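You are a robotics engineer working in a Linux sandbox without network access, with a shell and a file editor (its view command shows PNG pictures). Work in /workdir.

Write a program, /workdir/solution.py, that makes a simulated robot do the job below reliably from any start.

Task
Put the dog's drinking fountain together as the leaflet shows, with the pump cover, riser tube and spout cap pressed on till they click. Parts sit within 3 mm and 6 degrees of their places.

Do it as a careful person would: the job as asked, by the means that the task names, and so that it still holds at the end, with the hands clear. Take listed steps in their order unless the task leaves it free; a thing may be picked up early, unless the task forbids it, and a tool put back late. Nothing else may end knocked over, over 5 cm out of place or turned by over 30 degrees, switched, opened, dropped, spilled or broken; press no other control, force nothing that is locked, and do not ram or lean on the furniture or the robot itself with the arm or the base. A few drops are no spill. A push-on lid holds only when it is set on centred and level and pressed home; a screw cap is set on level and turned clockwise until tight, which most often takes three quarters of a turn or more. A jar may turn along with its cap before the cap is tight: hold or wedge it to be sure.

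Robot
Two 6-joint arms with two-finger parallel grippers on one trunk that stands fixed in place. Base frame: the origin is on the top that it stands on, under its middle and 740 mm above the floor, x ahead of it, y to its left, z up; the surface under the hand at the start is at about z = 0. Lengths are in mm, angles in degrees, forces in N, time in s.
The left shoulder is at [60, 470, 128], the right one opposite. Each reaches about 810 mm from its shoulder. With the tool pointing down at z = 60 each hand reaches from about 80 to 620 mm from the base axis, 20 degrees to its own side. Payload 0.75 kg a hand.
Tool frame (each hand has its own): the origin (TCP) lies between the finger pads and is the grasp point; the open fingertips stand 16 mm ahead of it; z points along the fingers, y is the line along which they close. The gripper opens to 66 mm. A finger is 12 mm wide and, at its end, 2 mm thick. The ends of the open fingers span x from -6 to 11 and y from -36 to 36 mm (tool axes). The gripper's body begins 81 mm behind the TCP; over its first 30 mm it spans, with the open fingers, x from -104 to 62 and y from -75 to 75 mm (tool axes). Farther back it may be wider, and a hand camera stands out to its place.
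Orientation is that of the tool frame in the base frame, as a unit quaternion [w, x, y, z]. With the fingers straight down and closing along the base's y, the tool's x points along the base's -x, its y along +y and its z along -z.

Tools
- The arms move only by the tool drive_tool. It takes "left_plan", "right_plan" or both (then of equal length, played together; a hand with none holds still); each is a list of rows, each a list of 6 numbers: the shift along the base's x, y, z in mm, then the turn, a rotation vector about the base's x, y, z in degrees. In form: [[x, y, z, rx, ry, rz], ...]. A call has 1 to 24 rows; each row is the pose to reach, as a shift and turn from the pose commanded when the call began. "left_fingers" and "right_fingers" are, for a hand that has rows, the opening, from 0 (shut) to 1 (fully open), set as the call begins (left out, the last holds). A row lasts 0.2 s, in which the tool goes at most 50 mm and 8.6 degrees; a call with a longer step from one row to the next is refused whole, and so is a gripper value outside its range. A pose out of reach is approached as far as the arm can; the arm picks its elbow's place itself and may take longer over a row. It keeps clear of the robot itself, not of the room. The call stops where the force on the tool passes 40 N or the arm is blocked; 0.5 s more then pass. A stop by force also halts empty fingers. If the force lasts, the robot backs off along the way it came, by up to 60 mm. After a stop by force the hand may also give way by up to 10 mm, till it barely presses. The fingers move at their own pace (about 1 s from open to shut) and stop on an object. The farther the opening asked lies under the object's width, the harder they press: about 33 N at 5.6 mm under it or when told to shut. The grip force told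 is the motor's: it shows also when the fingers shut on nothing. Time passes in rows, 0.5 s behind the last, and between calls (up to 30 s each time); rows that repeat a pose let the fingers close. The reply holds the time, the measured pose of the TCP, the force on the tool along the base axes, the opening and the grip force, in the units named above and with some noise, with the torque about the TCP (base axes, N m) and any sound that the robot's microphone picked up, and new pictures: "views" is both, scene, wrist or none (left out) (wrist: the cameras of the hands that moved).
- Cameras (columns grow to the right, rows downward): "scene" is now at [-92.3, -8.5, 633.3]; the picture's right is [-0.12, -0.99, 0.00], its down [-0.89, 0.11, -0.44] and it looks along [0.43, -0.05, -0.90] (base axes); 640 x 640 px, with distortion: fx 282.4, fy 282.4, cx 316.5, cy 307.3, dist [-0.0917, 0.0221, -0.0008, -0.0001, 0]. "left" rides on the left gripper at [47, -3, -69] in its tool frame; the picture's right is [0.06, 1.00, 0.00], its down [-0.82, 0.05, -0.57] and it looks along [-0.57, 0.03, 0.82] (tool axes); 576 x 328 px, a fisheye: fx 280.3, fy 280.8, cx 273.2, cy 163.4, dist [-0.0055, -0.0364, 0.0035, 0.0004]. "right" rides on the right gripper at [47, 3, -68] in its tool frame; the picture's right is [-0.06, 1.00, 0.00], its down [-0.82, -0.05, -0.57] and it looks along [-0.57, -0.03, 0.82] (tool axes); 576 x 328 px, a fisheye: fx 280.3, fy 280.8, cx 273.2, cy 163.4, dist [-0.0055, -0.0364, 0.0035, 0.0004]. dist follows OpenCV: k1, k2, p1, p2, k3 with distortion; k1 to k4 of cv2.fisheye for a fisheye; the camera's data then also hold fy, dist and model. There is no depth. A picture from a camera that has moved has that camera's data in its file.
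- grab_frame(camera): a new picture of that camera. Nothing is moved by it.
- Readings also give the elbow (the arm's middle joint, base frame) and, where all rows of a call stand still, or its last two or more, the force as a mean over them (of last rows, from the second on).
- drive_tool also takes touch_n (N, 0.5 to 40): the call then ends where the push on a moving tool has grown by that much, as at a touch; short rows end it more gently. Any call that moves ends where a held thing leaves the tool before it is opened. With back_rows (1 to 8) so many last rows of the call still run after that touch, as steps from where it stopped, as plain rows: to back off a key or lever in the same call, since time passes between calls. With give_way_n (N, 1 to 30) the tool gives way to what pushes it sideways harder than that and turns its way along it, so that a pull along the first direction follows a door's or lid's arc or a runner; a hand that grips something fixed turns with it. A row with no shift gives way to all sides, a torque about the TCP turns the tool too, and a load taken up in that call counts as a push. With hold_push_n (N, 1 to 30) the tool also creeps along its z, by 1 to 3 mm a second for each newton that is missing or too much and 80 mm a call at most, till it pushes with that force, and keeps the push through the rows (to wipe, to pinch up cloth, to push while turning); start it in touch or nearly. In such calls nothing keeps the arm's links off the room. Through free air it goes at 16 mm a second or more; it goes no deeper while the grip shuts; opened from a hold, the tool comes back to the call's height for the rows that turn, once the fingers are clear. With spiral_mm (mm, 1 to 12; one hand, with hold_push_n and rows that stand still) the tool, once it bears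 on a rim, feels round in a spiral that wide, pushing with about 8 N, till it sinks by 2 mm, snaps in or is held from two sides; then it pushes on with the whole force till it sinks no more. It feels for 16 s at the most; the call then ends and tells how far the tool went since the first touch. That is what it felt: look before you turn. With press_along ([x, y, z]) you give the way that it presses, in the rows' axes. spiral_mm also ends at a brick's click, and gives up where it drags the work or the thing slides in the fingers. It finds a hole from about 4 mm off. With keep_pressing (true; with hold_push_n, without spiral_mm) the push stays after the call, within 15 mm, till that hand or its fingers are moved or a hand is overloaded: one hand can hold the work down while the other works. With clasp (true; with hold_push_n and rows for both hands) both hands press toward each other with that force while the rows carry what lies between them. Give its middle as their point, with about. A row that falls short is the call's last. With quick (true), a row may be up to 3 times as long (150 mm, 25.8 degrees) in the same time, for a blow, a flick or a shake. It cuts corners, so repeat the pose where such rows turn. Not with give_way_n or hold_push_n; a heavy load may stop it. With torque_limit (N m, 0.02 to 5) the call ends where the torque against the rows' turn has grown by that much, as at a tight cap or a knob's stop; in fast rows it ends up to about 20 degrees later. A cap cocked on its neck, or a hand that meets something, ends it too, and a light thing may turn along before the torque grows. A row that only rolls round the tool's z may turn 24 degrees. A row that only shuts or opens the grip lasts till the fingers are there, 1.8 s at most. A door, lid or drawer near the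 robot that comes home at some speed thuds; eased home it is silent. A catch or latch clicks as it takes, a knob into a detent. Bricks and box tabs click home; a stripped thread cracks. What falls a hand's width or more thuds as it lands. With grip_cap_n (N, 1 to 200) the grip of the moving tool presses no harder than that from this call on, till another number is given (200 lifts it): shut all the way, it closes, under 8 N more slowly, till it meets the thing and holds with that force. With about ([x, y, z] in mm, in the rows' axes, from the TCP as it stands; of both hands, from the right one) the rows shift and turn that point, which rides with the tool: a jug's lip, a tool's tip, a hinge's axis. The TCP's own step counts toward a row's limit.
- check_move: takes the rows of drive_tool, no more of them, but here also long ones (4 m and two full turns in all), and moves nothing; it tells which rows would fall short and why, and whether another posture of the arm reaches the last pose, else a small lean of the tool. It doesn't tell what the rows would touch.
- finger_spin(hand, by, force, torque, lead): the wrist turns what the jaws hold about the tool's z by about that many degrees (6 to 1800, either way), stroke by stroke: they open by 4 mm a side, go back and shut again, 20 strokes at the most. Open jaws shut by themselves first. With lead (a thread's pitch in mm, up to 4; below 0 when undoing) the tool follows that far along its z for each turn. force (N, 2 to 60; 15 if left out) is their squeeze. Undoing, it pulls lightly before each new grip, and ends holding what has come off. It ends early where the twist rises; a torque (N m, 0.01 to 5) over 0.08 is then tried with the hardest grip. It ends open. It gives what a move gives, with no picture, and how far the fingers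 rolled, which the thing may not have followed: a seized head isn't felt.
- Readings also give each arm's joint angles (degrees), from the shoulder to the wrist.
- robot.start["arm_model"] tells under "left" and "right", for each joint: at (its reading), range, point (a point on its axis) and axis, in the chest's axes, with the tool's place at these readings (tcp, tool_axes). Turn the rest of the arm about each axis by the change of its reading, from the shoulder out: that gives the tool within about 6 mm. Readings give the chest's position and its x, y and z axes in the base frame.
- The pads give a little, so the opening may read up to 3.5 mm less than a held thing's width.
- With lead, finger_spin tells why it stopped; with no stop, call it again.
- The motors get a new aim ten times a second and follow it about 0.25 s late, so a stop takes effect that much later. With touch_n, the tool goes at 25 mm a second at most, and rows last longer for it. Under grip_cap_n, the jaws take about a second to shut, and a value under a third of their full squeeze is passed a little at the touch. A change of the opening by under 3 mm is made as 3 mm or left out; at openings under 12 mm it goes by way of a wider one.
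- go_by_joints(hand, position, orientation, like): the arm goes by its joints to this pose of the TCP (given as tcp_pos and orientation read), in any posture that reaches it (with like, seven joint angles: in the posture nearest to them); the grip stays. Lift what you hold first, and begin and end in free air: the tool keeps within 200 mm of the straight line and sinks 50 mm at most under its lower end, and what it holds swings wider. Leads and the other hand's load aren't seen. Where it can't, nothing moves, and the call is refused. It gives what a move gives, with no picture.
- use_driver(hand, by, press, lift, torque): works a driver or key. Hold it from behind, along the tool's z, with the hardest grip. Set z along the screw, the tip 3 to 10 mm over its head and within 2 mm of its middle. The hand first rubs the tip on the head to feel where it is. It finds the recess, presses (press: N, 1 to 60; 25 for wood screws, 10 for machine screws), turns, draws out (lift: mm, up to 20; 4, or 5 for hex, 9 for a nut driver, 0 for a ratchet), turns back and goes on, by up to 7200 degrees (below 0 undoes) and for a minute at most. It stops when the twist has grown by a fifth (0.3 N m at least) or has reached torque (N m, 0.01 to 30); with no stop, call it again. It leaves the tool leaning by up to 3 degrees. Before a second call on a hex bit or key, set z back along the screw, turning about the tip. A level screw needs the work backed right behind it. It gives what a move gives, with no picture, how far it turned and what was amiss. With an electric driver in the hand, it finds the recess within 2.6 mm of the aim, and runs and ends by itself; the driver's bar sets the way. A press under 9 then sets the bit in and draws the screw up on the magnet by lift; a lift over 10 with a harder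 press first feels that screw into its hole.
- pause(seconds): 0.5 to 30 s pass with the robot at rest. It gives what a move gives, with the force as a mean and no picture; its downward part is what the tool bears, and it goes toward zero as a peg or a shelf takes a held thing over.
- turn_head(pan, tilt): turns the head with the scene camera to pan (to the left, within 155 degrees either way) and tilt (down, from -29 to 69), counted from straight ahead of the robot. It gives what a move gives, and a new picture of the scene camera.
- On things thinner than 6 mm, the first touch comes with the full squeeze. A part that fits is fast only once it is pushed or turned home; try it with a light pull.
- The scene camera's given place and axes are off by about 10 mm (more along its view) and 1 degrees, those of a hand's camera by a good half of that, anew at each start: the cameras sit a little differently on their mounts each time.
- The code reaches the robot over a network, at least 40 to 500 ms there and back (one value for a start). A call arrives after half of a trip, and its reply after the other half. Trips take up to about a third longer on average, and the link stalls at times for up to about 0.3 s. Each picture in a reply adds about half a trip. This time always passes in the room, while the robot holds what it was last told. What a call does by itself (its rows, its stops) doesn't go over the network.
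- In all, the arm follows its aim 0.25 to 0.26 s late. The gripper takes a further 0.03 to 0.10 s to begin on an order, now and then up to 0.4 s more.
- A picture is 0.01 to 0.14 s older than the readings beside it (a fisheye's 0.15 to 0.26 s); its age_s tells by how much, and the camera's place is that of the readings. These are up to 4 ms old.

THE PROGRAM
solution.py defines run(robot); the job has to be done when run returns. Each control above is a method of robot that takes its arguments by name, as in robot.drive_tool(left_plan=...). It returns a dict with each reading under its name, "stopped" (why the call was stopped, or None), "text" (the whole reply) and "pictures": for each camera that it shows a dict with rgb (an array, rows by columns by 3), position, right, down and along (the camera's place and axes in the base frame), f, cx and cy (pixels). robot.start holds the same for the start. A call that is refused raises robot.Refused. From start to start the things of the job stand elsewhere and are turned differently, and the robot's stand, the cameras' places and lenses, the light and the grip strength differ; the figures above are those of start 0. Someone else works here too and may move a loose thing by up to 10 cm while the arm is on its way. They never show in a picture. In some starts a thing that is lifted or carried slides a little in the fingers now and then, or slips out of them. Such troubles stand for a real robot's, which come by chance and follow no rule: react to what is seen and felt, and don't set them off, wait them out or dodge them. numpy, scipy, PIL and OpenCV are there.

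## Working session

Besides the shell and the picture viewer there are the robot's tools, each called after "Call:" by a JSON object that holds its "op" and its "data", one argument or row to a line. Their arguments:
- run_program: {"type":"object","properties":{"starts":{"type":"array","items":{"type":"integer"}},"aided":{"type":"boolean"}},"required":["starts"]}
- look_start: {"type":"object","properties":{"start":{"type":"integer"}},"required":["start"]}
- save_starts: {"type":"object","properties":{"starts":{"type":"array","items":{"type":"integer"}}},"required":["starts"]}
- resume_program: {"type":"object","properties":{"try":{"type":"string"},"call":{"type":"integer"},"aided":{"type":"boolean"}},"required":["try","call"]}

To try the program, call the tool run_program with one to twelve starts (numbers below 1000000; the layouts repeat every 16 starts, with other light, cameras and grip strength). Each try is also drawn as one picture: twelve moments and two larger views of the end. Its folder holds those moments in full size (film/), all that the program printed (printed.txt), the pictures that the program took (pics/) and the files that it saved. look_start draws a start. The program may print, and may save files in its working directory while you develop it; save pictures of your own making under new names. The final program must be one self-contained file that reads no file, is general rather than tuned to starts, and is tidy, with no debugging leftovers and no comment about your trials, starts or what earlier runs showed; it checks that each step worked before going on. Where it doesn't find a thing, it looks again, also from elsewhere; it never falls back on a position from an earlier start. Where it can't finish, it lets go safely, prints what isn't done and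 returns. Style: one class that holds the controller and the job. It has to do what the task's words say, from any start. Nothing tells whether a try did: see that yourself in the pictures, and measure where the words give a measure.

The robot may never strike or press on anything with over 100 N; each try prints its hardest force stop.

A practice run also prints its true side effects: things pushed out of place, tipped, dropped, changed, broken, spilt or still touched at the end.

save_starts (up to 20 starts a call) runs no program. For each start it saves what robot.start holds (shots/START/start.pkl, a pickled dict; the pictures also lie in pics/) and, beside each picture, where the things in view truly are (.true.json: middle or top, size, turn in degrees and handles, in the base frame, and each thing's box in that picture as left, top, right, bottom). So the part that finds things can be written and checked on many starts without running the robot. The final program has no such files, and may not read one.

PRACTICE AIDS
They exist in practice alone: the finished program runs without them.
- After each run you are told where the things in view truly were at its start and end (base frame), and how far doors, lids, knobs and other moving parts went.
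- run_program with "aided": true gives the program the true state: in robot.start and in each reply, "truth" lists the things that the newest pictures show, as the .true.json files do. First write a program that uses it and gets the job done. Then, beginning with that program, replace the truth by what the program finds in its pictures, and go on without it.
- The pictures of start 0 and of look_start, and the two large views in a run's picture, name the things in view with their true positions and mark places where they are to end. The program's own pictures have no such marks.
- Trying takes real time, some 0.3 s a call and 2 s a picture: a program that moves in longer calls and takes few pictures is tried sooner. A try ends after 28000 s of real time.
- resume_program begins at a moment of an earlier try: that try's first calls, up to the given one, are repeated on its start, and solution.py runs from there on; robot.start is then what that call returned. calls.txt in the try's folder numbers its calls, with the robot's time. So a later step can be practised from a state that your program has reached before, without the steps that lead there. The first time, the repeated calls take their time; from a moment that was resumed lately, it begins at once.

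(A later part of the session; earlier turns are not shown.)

Call:
{"op": "run_program", "data": {
  "starts": [8],
  "aided": true
}}

```text
start 8: the program ran to its end; ended at 736 s after 539 calls; force stops 6, the hardest at 51 N; side effects: none; picture: runs/010_start8/film.png
truly, at the start (base frame, mm): fountain basin middle [335.0, -40.0, 52.0], turned -90.0 degrees; fountain pump middle [328.0, -199.0, 22.0], turned 79.0 degrees; pump impeller middle [245.0, 166.0, 16.0], turned 176.0 degrees; foam sleeve middle [449.0, 120.0, 15.0], turned -157.0 degrees; filter tray middle [531.0, 312.0, 12.0], turned -36.0 degrees; carbon filter middle [499.0, -100.0, 9.0], turned 38.0 degrees; carbon filter middle [167.0, 41.0, 9.0], turned 89.0 degrees; steel lid middle [446.0, -419.0, 10.0], turned 106.0 degrees; pump cover middle [344.0, 122.0, 16.0], turned -5.0 degrees; riser tube middle [478.0, -216.0, 37.0], turned -85.0 degrees; spout cap middle [188.0, 254.0, 13.0], turned -40.0 degrees; leaflet middle [661.0, -56.0, 133.0], turned -90.0 degrees
truly, at the end (base frame, mm): fountain basin middle [335.0, -40.0, 52.0], turned -90.0 degrees; steel lid middle [337.0, -37.0, 110.0], turned 176.0 degrees; spout cap middle [330.0, -29.0, 133.0], turned -80.0 degrees
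```

```bash
cd /workdir && ls && ls runs/010_start8 && cat runs/010_start8/mylog.txt | cut -c1-220 | head -220
```

```text
dev
pics
runs
shots
solution.py
src
start0
calls.txt
film
film.png
log.pkl
mylog.txt
pics
printed.txt
solution.py
[30] plan pump right tilt 5.0 yaws 85 57 cost 3.1  [339.4 -42.2   5.7]
[43] grip [ 6.2 -0.3 34.4] 39.0
[44]      truth fountain pump (326.0, -200.0, 22.0, 0)
[45]      truth fountain pump (326.0, -200.0, 23.0, 0)
[45] load support 0.82 share 0.82 shift [ 1.1 -0.1 -0.8] lean [-0.4  0.2]
[46]      truth fountain pump (329.0, -199.0, 135.0, 0)
[47]      truth fountain pump (338.0, -36.0, 131.0, 1)
[48]      truth fountain pump (331.0, -43.0, 33.0, 1)
[49] load support 0.8 share 0.82 shift [-0.1 -0.  -0. ] lean [0.1 0.1]
[50]      truth fountain pump (332.0, -41.0, 24.0, 1)
[50] near 14 [-3.5 -1.1 -4.9]
[51]      truth fountain pump (336.0, -40.0, 23.0, 0)
[51] near 8 [1.5 0.1 0.1]
[52]      truth fountain pump (337.0, -40.0, 19.0, 0)
[52] near 4 [ 1.5 -0.  -0. ]
[53]      truth fountain pump (336.0, -41.0, 17.0, 0)
[53] near 2 [ 0.5 -0.4 -0.1]
[54]      truth fountain pump (335.0, -40.0, 16.0, 0)
[54] aimed [-0.1 -0.2  9.7]
[56]      truth fountain pump (335.0, -40.0, 11.0, 0)
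[56] lower 6.33 [-0.6 -0.5  5.4] [-0.4, -1.2, 3.1]
[57]      truth fountain pump (335.0, -40.0, 7.0, 0)
[57] lower 1.67 [-0.3 -0.1  1. ] [-4.8, -8.6, -0.7]
[58]      truth fountain pump (335.0, -39.0, 7.0, 0)
[58] lower -3.0 [0.  0.7 1. ] [0.6, 4.2, 12.8]
[58] down [0.2 0.8 1. ] [0.6, 4.2, 12.8]
[62] placed True [-0.4  0.3  0.7]
[62] plan impeller left tilt 0.0 yaws -38 -86 cost 4.1 relay [104. -96.   0.]
[79]      truth pump impeller (245.0, 165.0, 0.0, 0)
[79] grip [ 3.7  0.7 38.7] 22.4
[80]      truth pump impeller (246.0, 165.0, 23.0, 0)
[81]      truth pump impeller (246.0, 164.0, 23.0, 0)
[81] load support 0.66 share 0.62 shift [ 2.6 -0.1 -3.1] lean [-2.8  0.6]
[82]      truth pump impeller (247.0, 162.0, 169.0, 0)
[83]      truth pump impeller (101.0, -95.0, 24.0, 3)
[84]      truth pump impeller (102.0, -97.0, 25.0, 3)
[85] load support 0.66 share 0.64 shift [ 0.3 -0.  -0.8] lean [0.7 0.2]
[86]      truth pump impeller (103.0, -94.0, 0.0, 3)
[87]      truth pump impeller (102.0, -96.0, 6.0, 3)
[87] lower 4.33 [0.1 0.2 4. ] [2.4, -25.7, -0.1]
[88]      truth pump impeller (102.0, -96.0, 6.0, 2)
[88] lower 0.67 [ 0.2 -0.7  3.8] [2.2, -18.9, -1.4]
[89]      truth pump impeller (102.0, -96.0, 1.0, 2)
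[89] lower -3.0 [-0.  -1.  -1.2] [2.8, -26.1, -0.3]
[90]      truth pump impeller (102.0, -96.0, 0.0, 0)
[92] plan impeller right tilt 0.0 yaws 93 57 cost 0.02  [339.4 -42.1  27.7]
[112]      truth pump impeller (102.0, -95.0, 0.0, 0)
[112] grip [ 4.3  0.3 39.6] 22.4
[113]      truth pump impeller (102.0, -95.0, 24.0, 0)
[114] load support 0.51 share 0.65 shift [ 3.5 -0.2 -5.8] lean [-2.1  1.1]
[115]      truth pump impeller (104.0, -92.0, 124.0, 0)
[116]      truth pump impeller (336.0, -39.0, 122.0, 2)
[117]      truth pump impeller (334.0, -43.0, 71.0, 3)
[118] load support 0.6 share 0.63 shift [-1.8  0.2  5. ] lean [-1.8 -0.8]
[119]      truth pump impeller (335.0, -40.0, 57.0, 4)
[119] near 14 [-0.8 -1.4 -1.2]
[120]      truth pump impeller (335.0, -40.0, 48.0, 4)
[120] near 8 [-1.  -1.  -4.4]
[121]      truth pump impeller (334.0, -39.0, 46.0, 4)
[121] near 4 [-1.9  0.2 -2.7]
[122]      truth pump impeller (336.0, -39.0, 46.0, 4)
[122] near 2 [ 0.4  0.1 -0.6]
[122] aimed [ 0.3  0.1 19.4]
[124]      truth pump impeller (336.0, -39.0, 42.0, 4)
[124] lower 15.4 [ 0.2 -0.1 15.9] [10.0, 13.4, 1.3]
[125]      truth pump impeller (335.0, -39.0, 39.0, 4)
[125] lower 10.8 [-0.5  0.7 12.3] [2.6, 2.0, 3.6]
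[126]      truth pump impeller (335.0, -39.0, 33.0, 3)
[126] lower 6.2 [-0.5  0.5  6.1] [1.5, 3.0, 5.1]
[127]      truth fountain pump (335.0, -40.0, 7.0, 0)
[127]      truth pump impeller (335.0, -39.0, 28.0, 3)
[127] lower 1.6 [-0.5  0.1  1.6] [2.4, 4.9, 8.3]
[128] lower -3.0 [-0.4  0.2  1.6] [-6.8, -12.7, 7.7]
[128] down [-0.3  0.4  1.6] [-6.8, -12.7, 7.7]
[130]      truth fountain pump (337.0, -40.0, 6.0, 4)
[130]      truth pump impeller (337.0, -41.0, 29.0, 4)
[131]      truth fountain pump (335.0, -40.0, 7.0, 0)
[131]      truth pump impeller (335.0, -40.0, 29.0, 0)
[132] placed True [-1.8 -2.4 -0.1]
[132] plan pump cover left tilt 10.0 yaws -70 -61 cost 6.83  [339.3 -42.1  45.7]
[146] grip [ 4.7 -0.2 21.2] 38.7
[147]      truth pump cover (344.0, 123.0, 20.0, 0)
[148] load support 0.9 share 0.74 shift [ 0.  -0.   0.2] lean [-0.2  0. ]
[149]      truth pump cover (345.0, 123.0, 135.0, 1)
[150]      truth pump cover (335.0, -42.0, 125.0, 1)
[151]      truth pump cover (334.0, -41.0, 68.0, 1)
[152] load support 0.91 share 0.74 shift [-0.1  0.  -0.1] lean [ 0.6 -0.1]
[153]      truth pump cover (335.0, -41.0, 61.0, 0)
[153] near 14 [-0.5 -0.1 -3.4]
[154]      truth pump cover (335.0, -41.0, 59.0, 0)
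[154] near 8 [ 0.3 -0.2  0.6]
[155]      truth pump cover (335.0, -41.0, 54.0, 1)
[155] near 4 [ 0.1  0.1 -0.3]
[156]      truth pump cover (335.0, -40.0, 50.0, 1)
[156] near 2 [ 0.1  0.7 -2.1]
[157]      truth pump impeller (335.0, -39.0, 29.0, 0)
[157]      truth pump cover (336.0, -40.0, 54.0, 1)
[158]      truth pump cover (335.0, -42.0, 54.0, 1)
[160]      truth pump cover (335.0, -41.0, 52.0, 1)
[161]      truth fountain pump (334.0, -40.0, 7.0, 1)
[161]      truth pump impeller (334.0, -40.0, 29.0, 1)
[161]      truth pump cover (334.0, -40.0, 49.0, 0)
[162]      truth fountain pump (334.0, -40.0, 7.0, 0)
[162]      truth pump impeller (334.0, -40.0, 29.0, 0)
[162]      truth pump cover (336.0, -42.0, 53.0, 1)
[162] aimed [ 0.4 -1.3  7.8]
[164]      truth pump cover (336.0, -42.0, 51.0, 1)
[164] lower 3.67 [ 0.8 -1.   6.1] [10.9, -18.0, 5.0]
[165]      truth fountain pump (336.0, -41.0, 7.0, 1)
[165]      truth pump impeller (336.0, -41.0, 29.0, 1)
[165]      truth pump cover (337.0, -42.0, 47.0, 5)
[165] lower 0.33 [ 1.1 -0.8  3.7] [5.4, -8.0, 10.1]
[166]      truth fountain pump (336.0, -41.0, 7.0, 2)
[166]      truth pump impeller (336.0, -41.0, 29.0, 2)
[166]      truth pump cover (337.0, -43.0, 47.0, 5)
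[166] lower -3.0 [ 1.4 -1.3  3.6] [-4.0, 6.7, 9.4]
[167]      truth fountain pump (335.0, -40.0, 7.0, 0)
[167]      truth pump impeller (335.0, -40.0, 29.0, 0)
[167]      truth pump cover (336.0, -41.0, 47.0, 5)
[167] press 5 [0.2 0.2 3.7] [-0.  -0.5 -0.2] [-6.8, 11.2, 1.9]
[168]      truth pump cover (335.0, -40.0, 47.0, 3)
[168] press 10 [0.1 0.6 2.3] [ 0.2 -0.5 -0.3] [-4.3, 6.4, 9.8]
[169]   !! drive_tool {'heard': 'snap'}
[169]      truth pump cover (335.0, -40.0, 47.0, 0)
[169] press 15 [-0.4  0.7  0.8] [ 0.7 -0.9 -0.5] [-1.0, 0.7, 18.0]
[170] press 20 [-0.6  1.4 -0.4] [ 0.8 -1.1 -0.6] [3.0, -9.1, 25.9]
[171] press 25 [-0.8  1.3 -1.8] [ 1.  -1.4 -0.6] [1.5, -6.5, 35.1]
[172]      truth fountain pump (335.0, -39.0, 7.0, 1)
[172]      truth pump impeller (334.0, -39.0, 29.0, 1)
[172]      truth pump cover (334.0, -39.0, 47.0, 1)
[172] press 30 [ -3.2   6.2 -21.2] [ 3.  -0.5 -1.3] [4.4, -10.5, 27.8]
[173]   !! drive_tool {'stopped': 'stopped in row 2 (left hand): the force on the tool passed its limit at 51 N (the readings are from after the stop); the commanded pose is now the measured one', 'stops so far': '1, the
[173]      truth fountain pump (334.0, -39.0, 8.0, 0)
[173]      truth pump impeller (334.0, -39.0, 30.0, 0)
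[173]      truth pump cover (334.0, -39.0, 49.0, 0)
[173] press 35 [ -3.6   6.3 -24.9] [ 2.9 -0.5 -1.4] [-4.2, 8.2, -5.5]
[174]   !! drive_tool {'stops so far': '1, the hardest at 51 N'}
[174]      truth fountain pump (336.0, -40.0, 16.0, 1)
[174]      truth pump impeller (336.0, -41.0, 38.0, 1)
[174]      truth pump cover (336.0, -41.0, 56.0, 1)
[174] down [ -1.5   6.6 -16.9] [-5.8, 11.8, -3.8]
[175]   !! drive_tool {'stops so far': '1, the hardest at 51 N'}
[175]      truth fountain pump (336.0, -41.0, 16.0, 1)
[176]   !! drive_tool {'stops so far': '1, the hardest at 51 N'}
[176]      truth fountain pump (336.0, -40.0, 7.0, 0)
[176]      truth pump impeller (336.0, -41.0, 29.0, 0)
[176]      truth pump cover (336.0, -40.0, 47.0, 0)
[177]   !! drive_tool {'stops so far': '1, the hardest at 51 N'}
[178]   !! drive_tool {'stops so far': '1, the hardest at 51 N'}
[178] placed True [ 0.4 -0.   1.6]
[178] plan foam sleeve left tilt 10.0 yaws -72 -61 cost 3.89  [339.3 -42.1  14.5]
[179]   !! drive_tool {'stops so far': '1, the hardest at 51 N'}
[180]   !! drive_tool {'stops so far': '1, the hardest at 51 N'}
[181]   !! drive_tool {'stops so far': '1, the hardest at 51 N'}
[182]   !! drive_tool {'stops so far': '1, the hardest at 51 N'}
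[183]   !! drive_tool {'stops so far': '1, the hardest at 51 N'}
[184]   !! drive_tool {'stops so far': '1, the hardest at 51 N'}
[185]   !! drive_tool {'stops so far': '1, the hardest at 51 N'}
[186]   !! drive_tool {'stops so far': '1, the hardest at 51 N'}
[187]   !! drive_tool {'stops so far': '1, the hardest at 51 N'}
[188]   !! drive_tool {'stops so far': '1, the hardest at 51 N'}
[189]   !! drive_tool {'stops so far': '1, the hardest at 51 N'}
[190]   !! drive_tool {'stops so far': '1, the hardest at 51 N'}
[191]   !! drive_tool {'stops so far': '1, the hardest at 51 N'}
[191]      truth foam sleeve (448.0, 119.0, 0.0, 0)
[191] grip [ 6.5  0.9 26.8] 48.3
[192]   !! drive_tool {'stops so far': '1, the hardest at 51 N'}
[192]      truth foam sleeve (449.0, 119.0, 21.0, 0)
[193]   !! drive_tool {'stops so far': '1, the hardest at 51 N'}
[193]      truth foam sleeve (449.0, 119.0, 22.0, 0)
[193] load support 0.23 share 0.73 shift [ 1.5  0.4 -2.1] lean [-0.1  1. ]
[194]   !! drive_tool {'stops so far': '1, the hardest at 51 N'}
[194]      truth foam sleeve (452.0, 116.0, 134.0, 1)
[195]   !! drive_tool {'stops so far': '1, the hardest at 51 N'}
[195]      truth foam sleeve (337.0, -43.0, 129.0, 2)
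[196]   !! drive_tool {'stops so far': '1, the hardest at 51 N'}
[196]      truth foam sleeve (333.0, -40.0, 79.0, 2)
[197]   !! drive_tool {'stops so far': '1, the hardest at 51 N'}
[197]      truth foam sleeve (333.0, -39.0, 79.0, 2)
[197] load support 0.24 share 0.74 shift [ 0.5  1.3 -0.6] lean [-0.7  2. ]
[198]   !! drive_tool {'stops so far': '1, the hardest at 51 N'}
[198]      truth foam sleeve (333.0, -41.0, 81.0, 3)
[198] near 14 [0.  0.5 3.8]
[199]   !! drive_tool {'stops so far': '1, the hardest at 51 N'}
[199]      truth foam sleeve (333.0, -40.0, 68.0, 4)
[199] near 8 [ 0.1  1.4 -2.7]
[200]   !! drive_tool {'stops so far': '1, the hardest at 51 N'}
[200]      truth foam sleeve (332.0, -39.0, 64.0, 4)
[200] near 4 [-0.5  1.8 -3.1]
[201]   !! drive_tool {'stops so far': '1, the hardest at 51 N'}
[201]      truth fountain pump (335.0, -41.0, 7.0, 2)
[201]      truth pump impeller (335.0, -42.0, 29.0, 2)
[201]      truth foam sleeve (332.0, -41.0, 64.0, 3)
[201]      truth pump cover (335.0, -42.0, 47.0, 2)
[201] near 2 [-0.7 -0.1 -0.9]
[202]   !! drive_tool {'stops so far': '1, the hardest at 51 N'}
[202]      truth foam sleeve (332.0, -42.0, 64.0, 3)
[203]   !! drive_tool {'stops so far': '1, the hardest at 51 N'}
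[203]      truth fountain pump (335.0, -40.0, 7.0, 0)
[203]      truth pump impeller (335.0, -41.0, 29.0, 0)
[203]      truth pump cover (335.0, -40.0, 47.0, 0)
[204]   !! drive_tool {'stops so far': '1, the hardest at 51 N'}
[204]      truth foam sleeve (333.0, -40.0, 65.0, 4)
[205]   !! drive_tool {'stops so far': '1, the hardest at 51 N'}
[205]      truth foam sleeve (333.0, -40.0, 64.0, 4)
[205]      truth pump cover (335.0, -41.0, 47.0, 0)
[206]   !! drive_tool {'stops so far': '1, the hardest at 51 N'}
[206]      truth foam sleeve (332.0, -40.0, 64.0, 3)
[206]      truth pump cover (335.0, -40.0, 47.0, 0)
[207]   !! drive_tool {'stops so far': '1, the hardest at 51 N'}
[207]      truth foam sleeve (332.0, -41.0, 65.0, 3)
[207] aimed [-0.2  0.3 51.8]
[208]   !! drive_tool {'stops so far': '1, the hardest at 51 N'}
[209]   !! drive_tool {'stops so far': '1, the hardest at 51 N'}
[209]      truth foam sleeve (332.0, -41.0, 64.0, 2)
[209] lower 46.5 [-0.5  0.1 50. ] [3.7, -8.1, 0.9]
[210]   !! drive_tool {'stops so far': '1, the hardest at 51 N'}
[210]      truth foam sleeve (331.0, -42.0, 62.0, 4)
[210] lower 41.0 [-1.8 -0.4 46.4] [-1.6, 2.7, 7.0]
[211]   !! drive_tool {'stops so far': '1, the hardest at 51 N'}
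```

```bash
cd /workdir && wc -l src/*.py && cat src/a_kit.py src/f_job.py src/z_dev.py
```

```text
   81 src/a_kit.py
  139 src/b_kin.py
  289 src/c_vision.py
  277 src/d_map.py
  235 src/e_motion.py
  182 src/f_job.py
   53 src/z_dev.py
 1256 total
"""Put the dog's drinking fountain together with two arms and their cameras.

Every part is a solid of revolution, so it is found by its colour and measured by
fitting its outline to the edges in a picture.  The same measurements calibrate the
arms, whose readings are off by millimetres and degrees.  Lengths are in mm, angles in
degrees.  A pose is a pair (position, rotation matrix); a part's origin is the middle
of its foot.
"""
from types import SimpleNamespace

import cv2
import numpy as np
from scipy.spatial.transform import Rotation

# ---------------------------------------------------------------------------- the kit


def kind(name, colour, core, grip, profile, creases):
    """A kind of part.

    core: radius, bottom and top of the cylinder that shows its colour.
    grip: the height of the fingertips on it, and its width there.
    profile: its section as (radius, height) corners; creases: those that show as edges.
    """
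    profile = np.array(profile, float)
    return SimpleNamespace(name=name, colour=colour, core=core, grip_height=grip[0], width=grip[1],
                           profile=profile, creases=creases,
                           radius=profile[:, 0].max(), height=profile[:, 1].max())


BASIN = kind("basin", "blue", (95, 25, 95), (0, 0),
             [(0, 0), (98, 0), (106, 104), (100.7, 104), (99.3, 74.7), (92.2, 74.7), (83.8, 5.7),
              (24.9, 5.7), (24.9, 14.5), (21.9, 14.5), (20.8, 11), (20.8, 5.7), (0, 5.7)],
             [2, 3, 4, 5, 6, 8, 9])
PUMP = kind("pump", "black", (18, 8, 36), (17, 40),
            [(0, 0), (20, 0), (20, 27), (20, 29), (20, 40), (16.2, 40), (16.2, 43), (15.2, 44),
             (13.6, 44), (13.6, 40), (9, 40), (7.5, 38.5), (7.5, 20), (0, 20)],
            [1, 2, 3, 4, 6, 8, 10, 11])
IMPELLER = kind("impeller", "red", (10, 21, 29), (22, 23),
                [(0, 0), (7, 0), (7, 18), (12, 18), (11.5, 32), (0, 32)], [1, 3, 4])
COVER = kind("pump cover", "grey", (17, 5, 16), (4, 40),
             [(16.3, 0), (20, 0), (20, 15.7), (18, 18.3), (6, 18.3), (6, 31), (5.3, 32), (3.7, 32),
              (3.7, 15), (16.3, 15)],
             [1, 2, 3, 4, 6, 7])
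FOAM = kind("foam sleeve", "yellow", (27, 6, 26), (10, 58),
            [(21, 0), (29, 0), (29, 30), (22, 30), (21, 28)], [0, 1, 2, 3])
RISER = kind("riser tube", "white", (7, 12, 60), (36, 18),
             [(6, 0), (9, 0), (9, 72), (7.5, 74), (6, 74)], [1, 2, 4])
TRAY = kind("filter tray", "white", (93, 5, 11), (13, 32),
            [(9.5, 0), (97, 0), (97, 11), (16, 11), (16, 24), (9.5, 24)], [1, 2, 4, 5])
FILTER = kind("carbon filter", "green", (25, 4, 14), (7, 52),
              [(0, 0), (26, 0), (26, 15.7), (24.5, 18), (21.9, 18), (0, 18)], [1, 2, 4])
LID = kind("steel lid", "grey", (102, 3, 6), (7.5, 40),
           [(9.4, 0), (99, 0), (99, 3), (106, 3), (106, 6), (94, 6), (88, 3), (82, 3), (70, 3),
            (20, 5), (20, 17), (17, 20), (9.4, 20)],
           [3, 4, 5, 6, 7, 8, 9, 10, 11, 12])
CAP = kind("spout cap", "orange", (17, 4, 16), (4, 38),
           [(9.2, 0), (19, 0), (19, 16), (16, 22.7), (3.7, 26), (3.7, 20), (9.2, 20)], [1, 2, 3, 4])


def step(part, seat, depth, tilt, clicks=False):
    """A step of the leaflet: the height of the part's foot when seated, how far it slides in
    to get there, and how far the hand may tilt while it does."""
    return SimpleNamespace(part=part, seat=seat, depth=depth, tilt=tilt, clicks=clicks)


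STEPS = [step(PUMP, 5.7, 9, 15), step(IMPELLER, 27.7, 18, 10), step(COVER, 45.7, 5, 10, True),
         step(FOAM, 14.5, 50, 15), step(RISER, 64.0, 14, 10, True), step(TRAY, 74.7, 63, 35),
         step(FILTER, 77.7, 8, 15), step(FILTER, 77.7, 8, 15), step(LID, 101.0, 37, 20),
         step(CAP, 121.0, 17, 10, True)]
# The tray's pockets lie this far from its axis; the holes in their floors show where.
POCKET_OFFSET, POCKET_FLOOR = 55.0, 3.2
POCKET_HOLES = np.array([(radius * np.cos(a), radius * np.sin(a), 0) for radius, count in ((8, 6), (16.8, 12))
                         for a in np.arange(count) * 2 * np.pi / count])
# The leaflet is a board that leans back from its front edge.
LEAFLET_WIDTH, LEAFLET_DEPTH, LEAFLET_HEIGHT, LEAFLET_LEAN = 420.0, 193.0, 265.0, 33.0
# The robot's own head pole and arm bases as columns: x, y, radius, top.
COLUMNS = np.array([(0, 0, 52, 55), (0, 0, 38, 120), (0, 0, 30, 700),
                    (60, 470, 105, 25), (60, 470, 75, 170), (-40, 470, 70, 80),
                    (60, -470, 105, 25), (60, -470, 75, 170), (-40, -470, 70, 80)])

    # ---- handling a part

    def observe(self, shot, thing, reach=5.0):
        """Measure a thing in a new picture and refine the map by it.  Tell whether it is there."""
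        seen = self.sight(shot, thing, reach)
        if seen is None:
            return False
        self.sightings.append(seen)
        self.calibrate()
        return True

    def measure_load(self, hand, shot):
        """Measure how the held part sits in the fingers."""
        load, mount = self.load[hand], self.mount[hand]
        guess, screens = relative(mount, load.pose), self.screens(shot, load)
        axes = np.zeros((5, 5))
        axes[:3, :3], axes[3:, 3:] = mount[1], load.pose[1][:2, :2].T @ np.eye(2)
        start = search_outline(shot, load.part, guess, screens, 4.0)
        loose = axes.T @ np.diag(np.array([4, 0.7, 4, 1.5, 4]) ** -2.0) @ axes
        fit = fit_outline(shot, load.part, start, screens, loose, (6, 5, 4, 3, 2.5, 2, 2))
        if fit is not None:
            self.note("load", fit, relative(load.pose, compose(mount, fit.pose)))
            load.pose = compose(mount, fit.pose)
        return fit is not None

    def pick(self, thing, plan):
        hand, part = plan.hand, thing.part

        def grip():
            return grip_pose(part, thing.position, plan.pick_yaw, plan.tilt)

        self.set_fingers(hand, min(part.width + 24, 66))
        self.travel(hand, raised(grip(), lift_off(part)))
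        if not self.observe(self.look(hand), thing):
            raise RuntimeError("not seen")
        for height in (20, 10, 4, 0):
            self.line(hand, raised(grip(), height), 12)
        self.settle(hand, grip(), (0, 0, 13), 0.8, 1.2)
        self.observe(self.look(hand), thing)
        self.settle(hand, grip(), (0, 0, 13), 0.8, 1.2)
        self.set_fingers(hand, 0, 3.0 if part is FOAM else 200.0)
        tool = self.tool(hand)
        position, rotation = relative(tool, (thing.position, spin(2, plan.pick_yaw)))
        self.note("grip", position, self.opening(hand))
        self.load[hand] = SimpleNamespace(part=part, pose=(position * [1, 0, 1], rotation))
        self.forget(thing)
        self.line(hand, raised(tool, 25), 10)
        self.measure_load(hand, self.look(hand))

    def holding_pose(self, hand, place, plan):
        """The tool pose that stands the held part upright at a place."""
        position, rotation = self.load[hand].pose
        tool = facing(plan.put_yaw, plan.tilt)
        axis = tool @ rotation[:, 2]
        tool = turn(unit(np.cross(axis, UP)) * np.degrees(np.arccos(np.clip(axis[2], -1, 1)))) @ tool
        return place - tool @ position, tool

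    def load_place(self, hand):
        return compose(self.tool(hand), self.load[hand].pose)[0]

    def lower(self, hand, pose, height):
        """Slide the held part down from this height above a pose.  Tell how far it stays above it."""
        for level in np.linspace(height, -3, int(height / 6) + 3)[1:]:
            self.line(hand, raised(pose, level), free=False)
            self.note("lower", level, self.tool(hand)[0] - pose[0])
            if self.tool(hand)[0][2] - pose[0][2] > level + 6:
                break
        return self.tool(hand)[0][2] - pose[0][2]

    def press(self, hand, pose):
        """Push straight down, harder and harder, until the part clicks."""
        foot = self.load[hand].pose[0]
        for force in (5, 10, 15, 20, 25, 30, 35):
            joints = self.joints_to(hand, (np.r_[pose[0][:2], self.tool(hand)[0][2]], pose[1]))
            places = compose(tool_pose(hand, joints + np.vstack([np.zeros(6), np.eye(6)]) * 0.01), upright(foot))[0]
            levers = np.degrees(places[1:, 2] - places[0, 2]) / 10
            self.drive(hand, [joints + self.sag[hand] - force * levers / STIFFNESS] * 2)
            self.note("press", force, self.tool(hand)[0] - pose[0], turn_between(pose[1], self.tool(hand)[1]))
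            if "click" in self.reply["text"]:
                break
        self.drive(hand, [self.joints(hand) + self.sag[hand]] * 2)

    def release(self, hand):
        part = self.load[hand].part
        self.set_fingers(hand, min(part.width + 12, 66))
        self.load[hand] = None
        self.line(hand, raised(self.tool(hand), lift_off(part)), 15)

    def put_down(self, plan):
        hand, part = plan.hand, self.load[plan.hand].part
        self.travel(hand, raised(self.holding_pose(hand, plan.target, plan), 25))
        self.measure_load(hand, self.look(hand))
        pose = self.holding_pose(hand, plan.target, plan)
        self.line(hand, raised(pose, 8), 10)
        self.lower(hand, pose, 8)
        thing = new_thing(part, self.load_place(hand) * [1, 1, 0])
        self.release(hand)
        self.things.append(thing)
        self.observe(self.look(hand), thing)

    def seat_of(self, step):
        basin = self.find_all(BASIN)[0]
        seat = basin.position + step.seat * UP
        if step.part is FILTER:
            tray = self.find_all(TRAY)[0]
            pocket = self.pockets[sum(thing.seated for thing in self.find_all(FILTER))]
            return np.r_[tray.position[:2] + pocket, step.seat]
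        return seat

    def find_pockets(self, shot, tray):
        eye, yaws = self.eye(shot), np.arange(0, 180, 0.25)
        holes = POCKET_HOLES + [POCKET_OFFSET, 0, POCKET_FLOOR]
        holes = np.vstack([holes, holes * [-1, 1, 1]])
        ring = np.array([(0, 0, 0), (3.8, 0, 0), (-3.8, 0, 0), (0, 3.8, 0), (0, -3.8, 0)])
        points = tray.position + (holes + ring[:, None])[:, None] @ spin(2, yaws).swapaxes(1, 2)
        pixels = project(shot.lens, (points - eye[0]) @ eye[1])
        values, shown = sample(shot.tone[..., 1].copy(), pixels), sample(shot.open, pixels).min(0)
        merit = (np.clip(values[1:].min(0) - values[0], 0, 40) * shown).sum(1)
        direction = spin(2, yaws[merit.argmax()])[:2, 0] * POCKET_OFFSET
        self.note("pockets", yaws[merit.argmax()], merit.max(), np.median(merit))
        self.pockets = [direction, -direction]

    def insert(self, step, plan):
        hand, part = plan.hand, step.part

        def seated():
            return self.holding_pose(hand, self.seat_of(step), plan)

        self.travel(hand, raised(seated(), step.depth + 22))
        shot = self.look(hand)
        self.measure_load(hand, shot)
        for thing in self.things:
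            if thing.seated or thing.part is BASIN:
                self.observe(shot, thing)
        for height in (14, 8, 4, 2):
            self.line(hand, raised(seated(), step.depth + height), 10)
            self.note("near", height, self.tool(hand)[0] - raised(seated(), step.depth + height)[0])
        self.settle(hand, raised(seated(), step.depth + 2), self.load[hand].pose[0])
        self.note("aimed", self.load_place(hand) - self.seat_of(step))
        self.look(hand)
        self.lower(hand, seated(), step.depth + 2)
        if step.clicks:
            self.press(hand, seated())
        self.note("down", self.load_place(hand) - self.seat_of(step))
        self.look(hand)
        thing = new_thing(part, self.seat_of(step), seated=True)
        self.release(hand)
        self.things.append(thing)
        shot = self.look(hand)
        self.observe(shot, self.find_all(BASIN)[0])
        self.note("placed", self.observe(shot, thing), thing.position - thing.expected)
        if part is TRAY:
            self.find_pockets(shot, thing)

    def survey(self):
        shots = [self.shot(hand, self.robot.start) for hand in HANDS]
        for hand in HANDS:
            for numbers in SURVEY:
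                self.swing(hand, station(hand, *numbers))
                shots.append(self.look(hand))
            self.swing(hand, station(hand, *PARKING))
            self.parked[hand] = True
        self.build_map(shots + [self.overview()])

    def run(self):
        self.survey()
        for step in STEPS:
            while True:
                thing = [t for t in self.find_all(step.part) if not t.seated][0]
                plan = self.plan(thing, step, self.seat_of(step))
                self.note("plan", step.part.name, plan)
                self.pick(thing, plan)
                if not plan.relay:
                    break
                self.put_down(plan)
            self.insert(step, plan)
        for hand in HANDS:
            self.travel(hand, station(hand, *PARKING))


def run(robot):
    FountainJob(robot).run()


# ======================================================================= development only
import pickle, traceback, time as _time
np.set_printoptions(suppress=True, precision=1, linewidth=220)
_LOG = open("mylog.txt", "a")
_CALLS = []


def _say(*a):
    print(f"[{len(_CALLS)}]", *[round(float(x), 2) if isinstance(x, (float, np.floating)) else x for x in a], file=_LOG, flush=True)


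class _Recorder:
    def __init__(s, robot):
        s._r, s.start, s.Refused, s._t = robot, robot.start, robot.Refused, {}

    def __getattr__(s, name):
        def call(**kw):
            r = getattr(s._r, name)(**kw)
            _CALLS.append((name, kw, r))
            odd = {k: v for k, v in r.items() if not k.startswith(("left_", "right_", "chest", "head", "left joints", "right joints")) and k not in ("text", "time_s", "truth", "pictures") and v}
            if odd: _say("  !!", name, odd)
            for t in r.get("truth") or []:
                v = (*t["centre"][:2], t["foot_top_z"][0], t["tilt"]); old = s._t.setdefault(t["name"], [])
                if t["name"] in _NAMES and not any(np.abs(np.subtract(v, o)).max() < 0.6 for o in old):
                    if len(_CALLS) > 32: _say("     truth", t["name"], v)
                    old.append(v); del old[:-(3 if "carbon" in t["name"] else 1)]
            return r
        return call


_NAMES = ('fountain basin', 'fountain pump', 'pump impeller', 'pump cover', 'foam sleeve', 'riser tube', 'filter tray', 'carbon filter', 'steel lid', 'spout cap')


def _note(self, tag, *a):
    if tag == "load": a = ("support", a[0].support, "share", a[0].share, "shift", a[1][0], "lean", np.degrees(a[1][1][:2, 2]))
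    if tag == "plan": a = (a[0], a[1].hand, "tilt", a[1].tilt, "yaws", round(a[1].pick_yaw), round(a[1].put_yaw), "cost", a[1].cost, "relay" if a[1].relay else "", a[1].target)
    if tag in ("press", "lower", "down"): a += tuple(self.readings[h + "_force"] for h in HANDS if self.load[h])
    _say(tag, *a)


FountainJob.note = _note


def run(robot):
    rec = _Recorder(robot); job = FountainJob(rec); t0 = _time.process_time()
    try:
        job.run()
    except Exception:
        traceback.print_exc(file=_LOG); print(traceback.format_exc()[-300:])
    _say("cpu", _time.process_time() - t0, "time", job.readings["time_s"])
    pickle.dump((dict(robot.start), _CALLS), open("log.pkl", "wb"))
```

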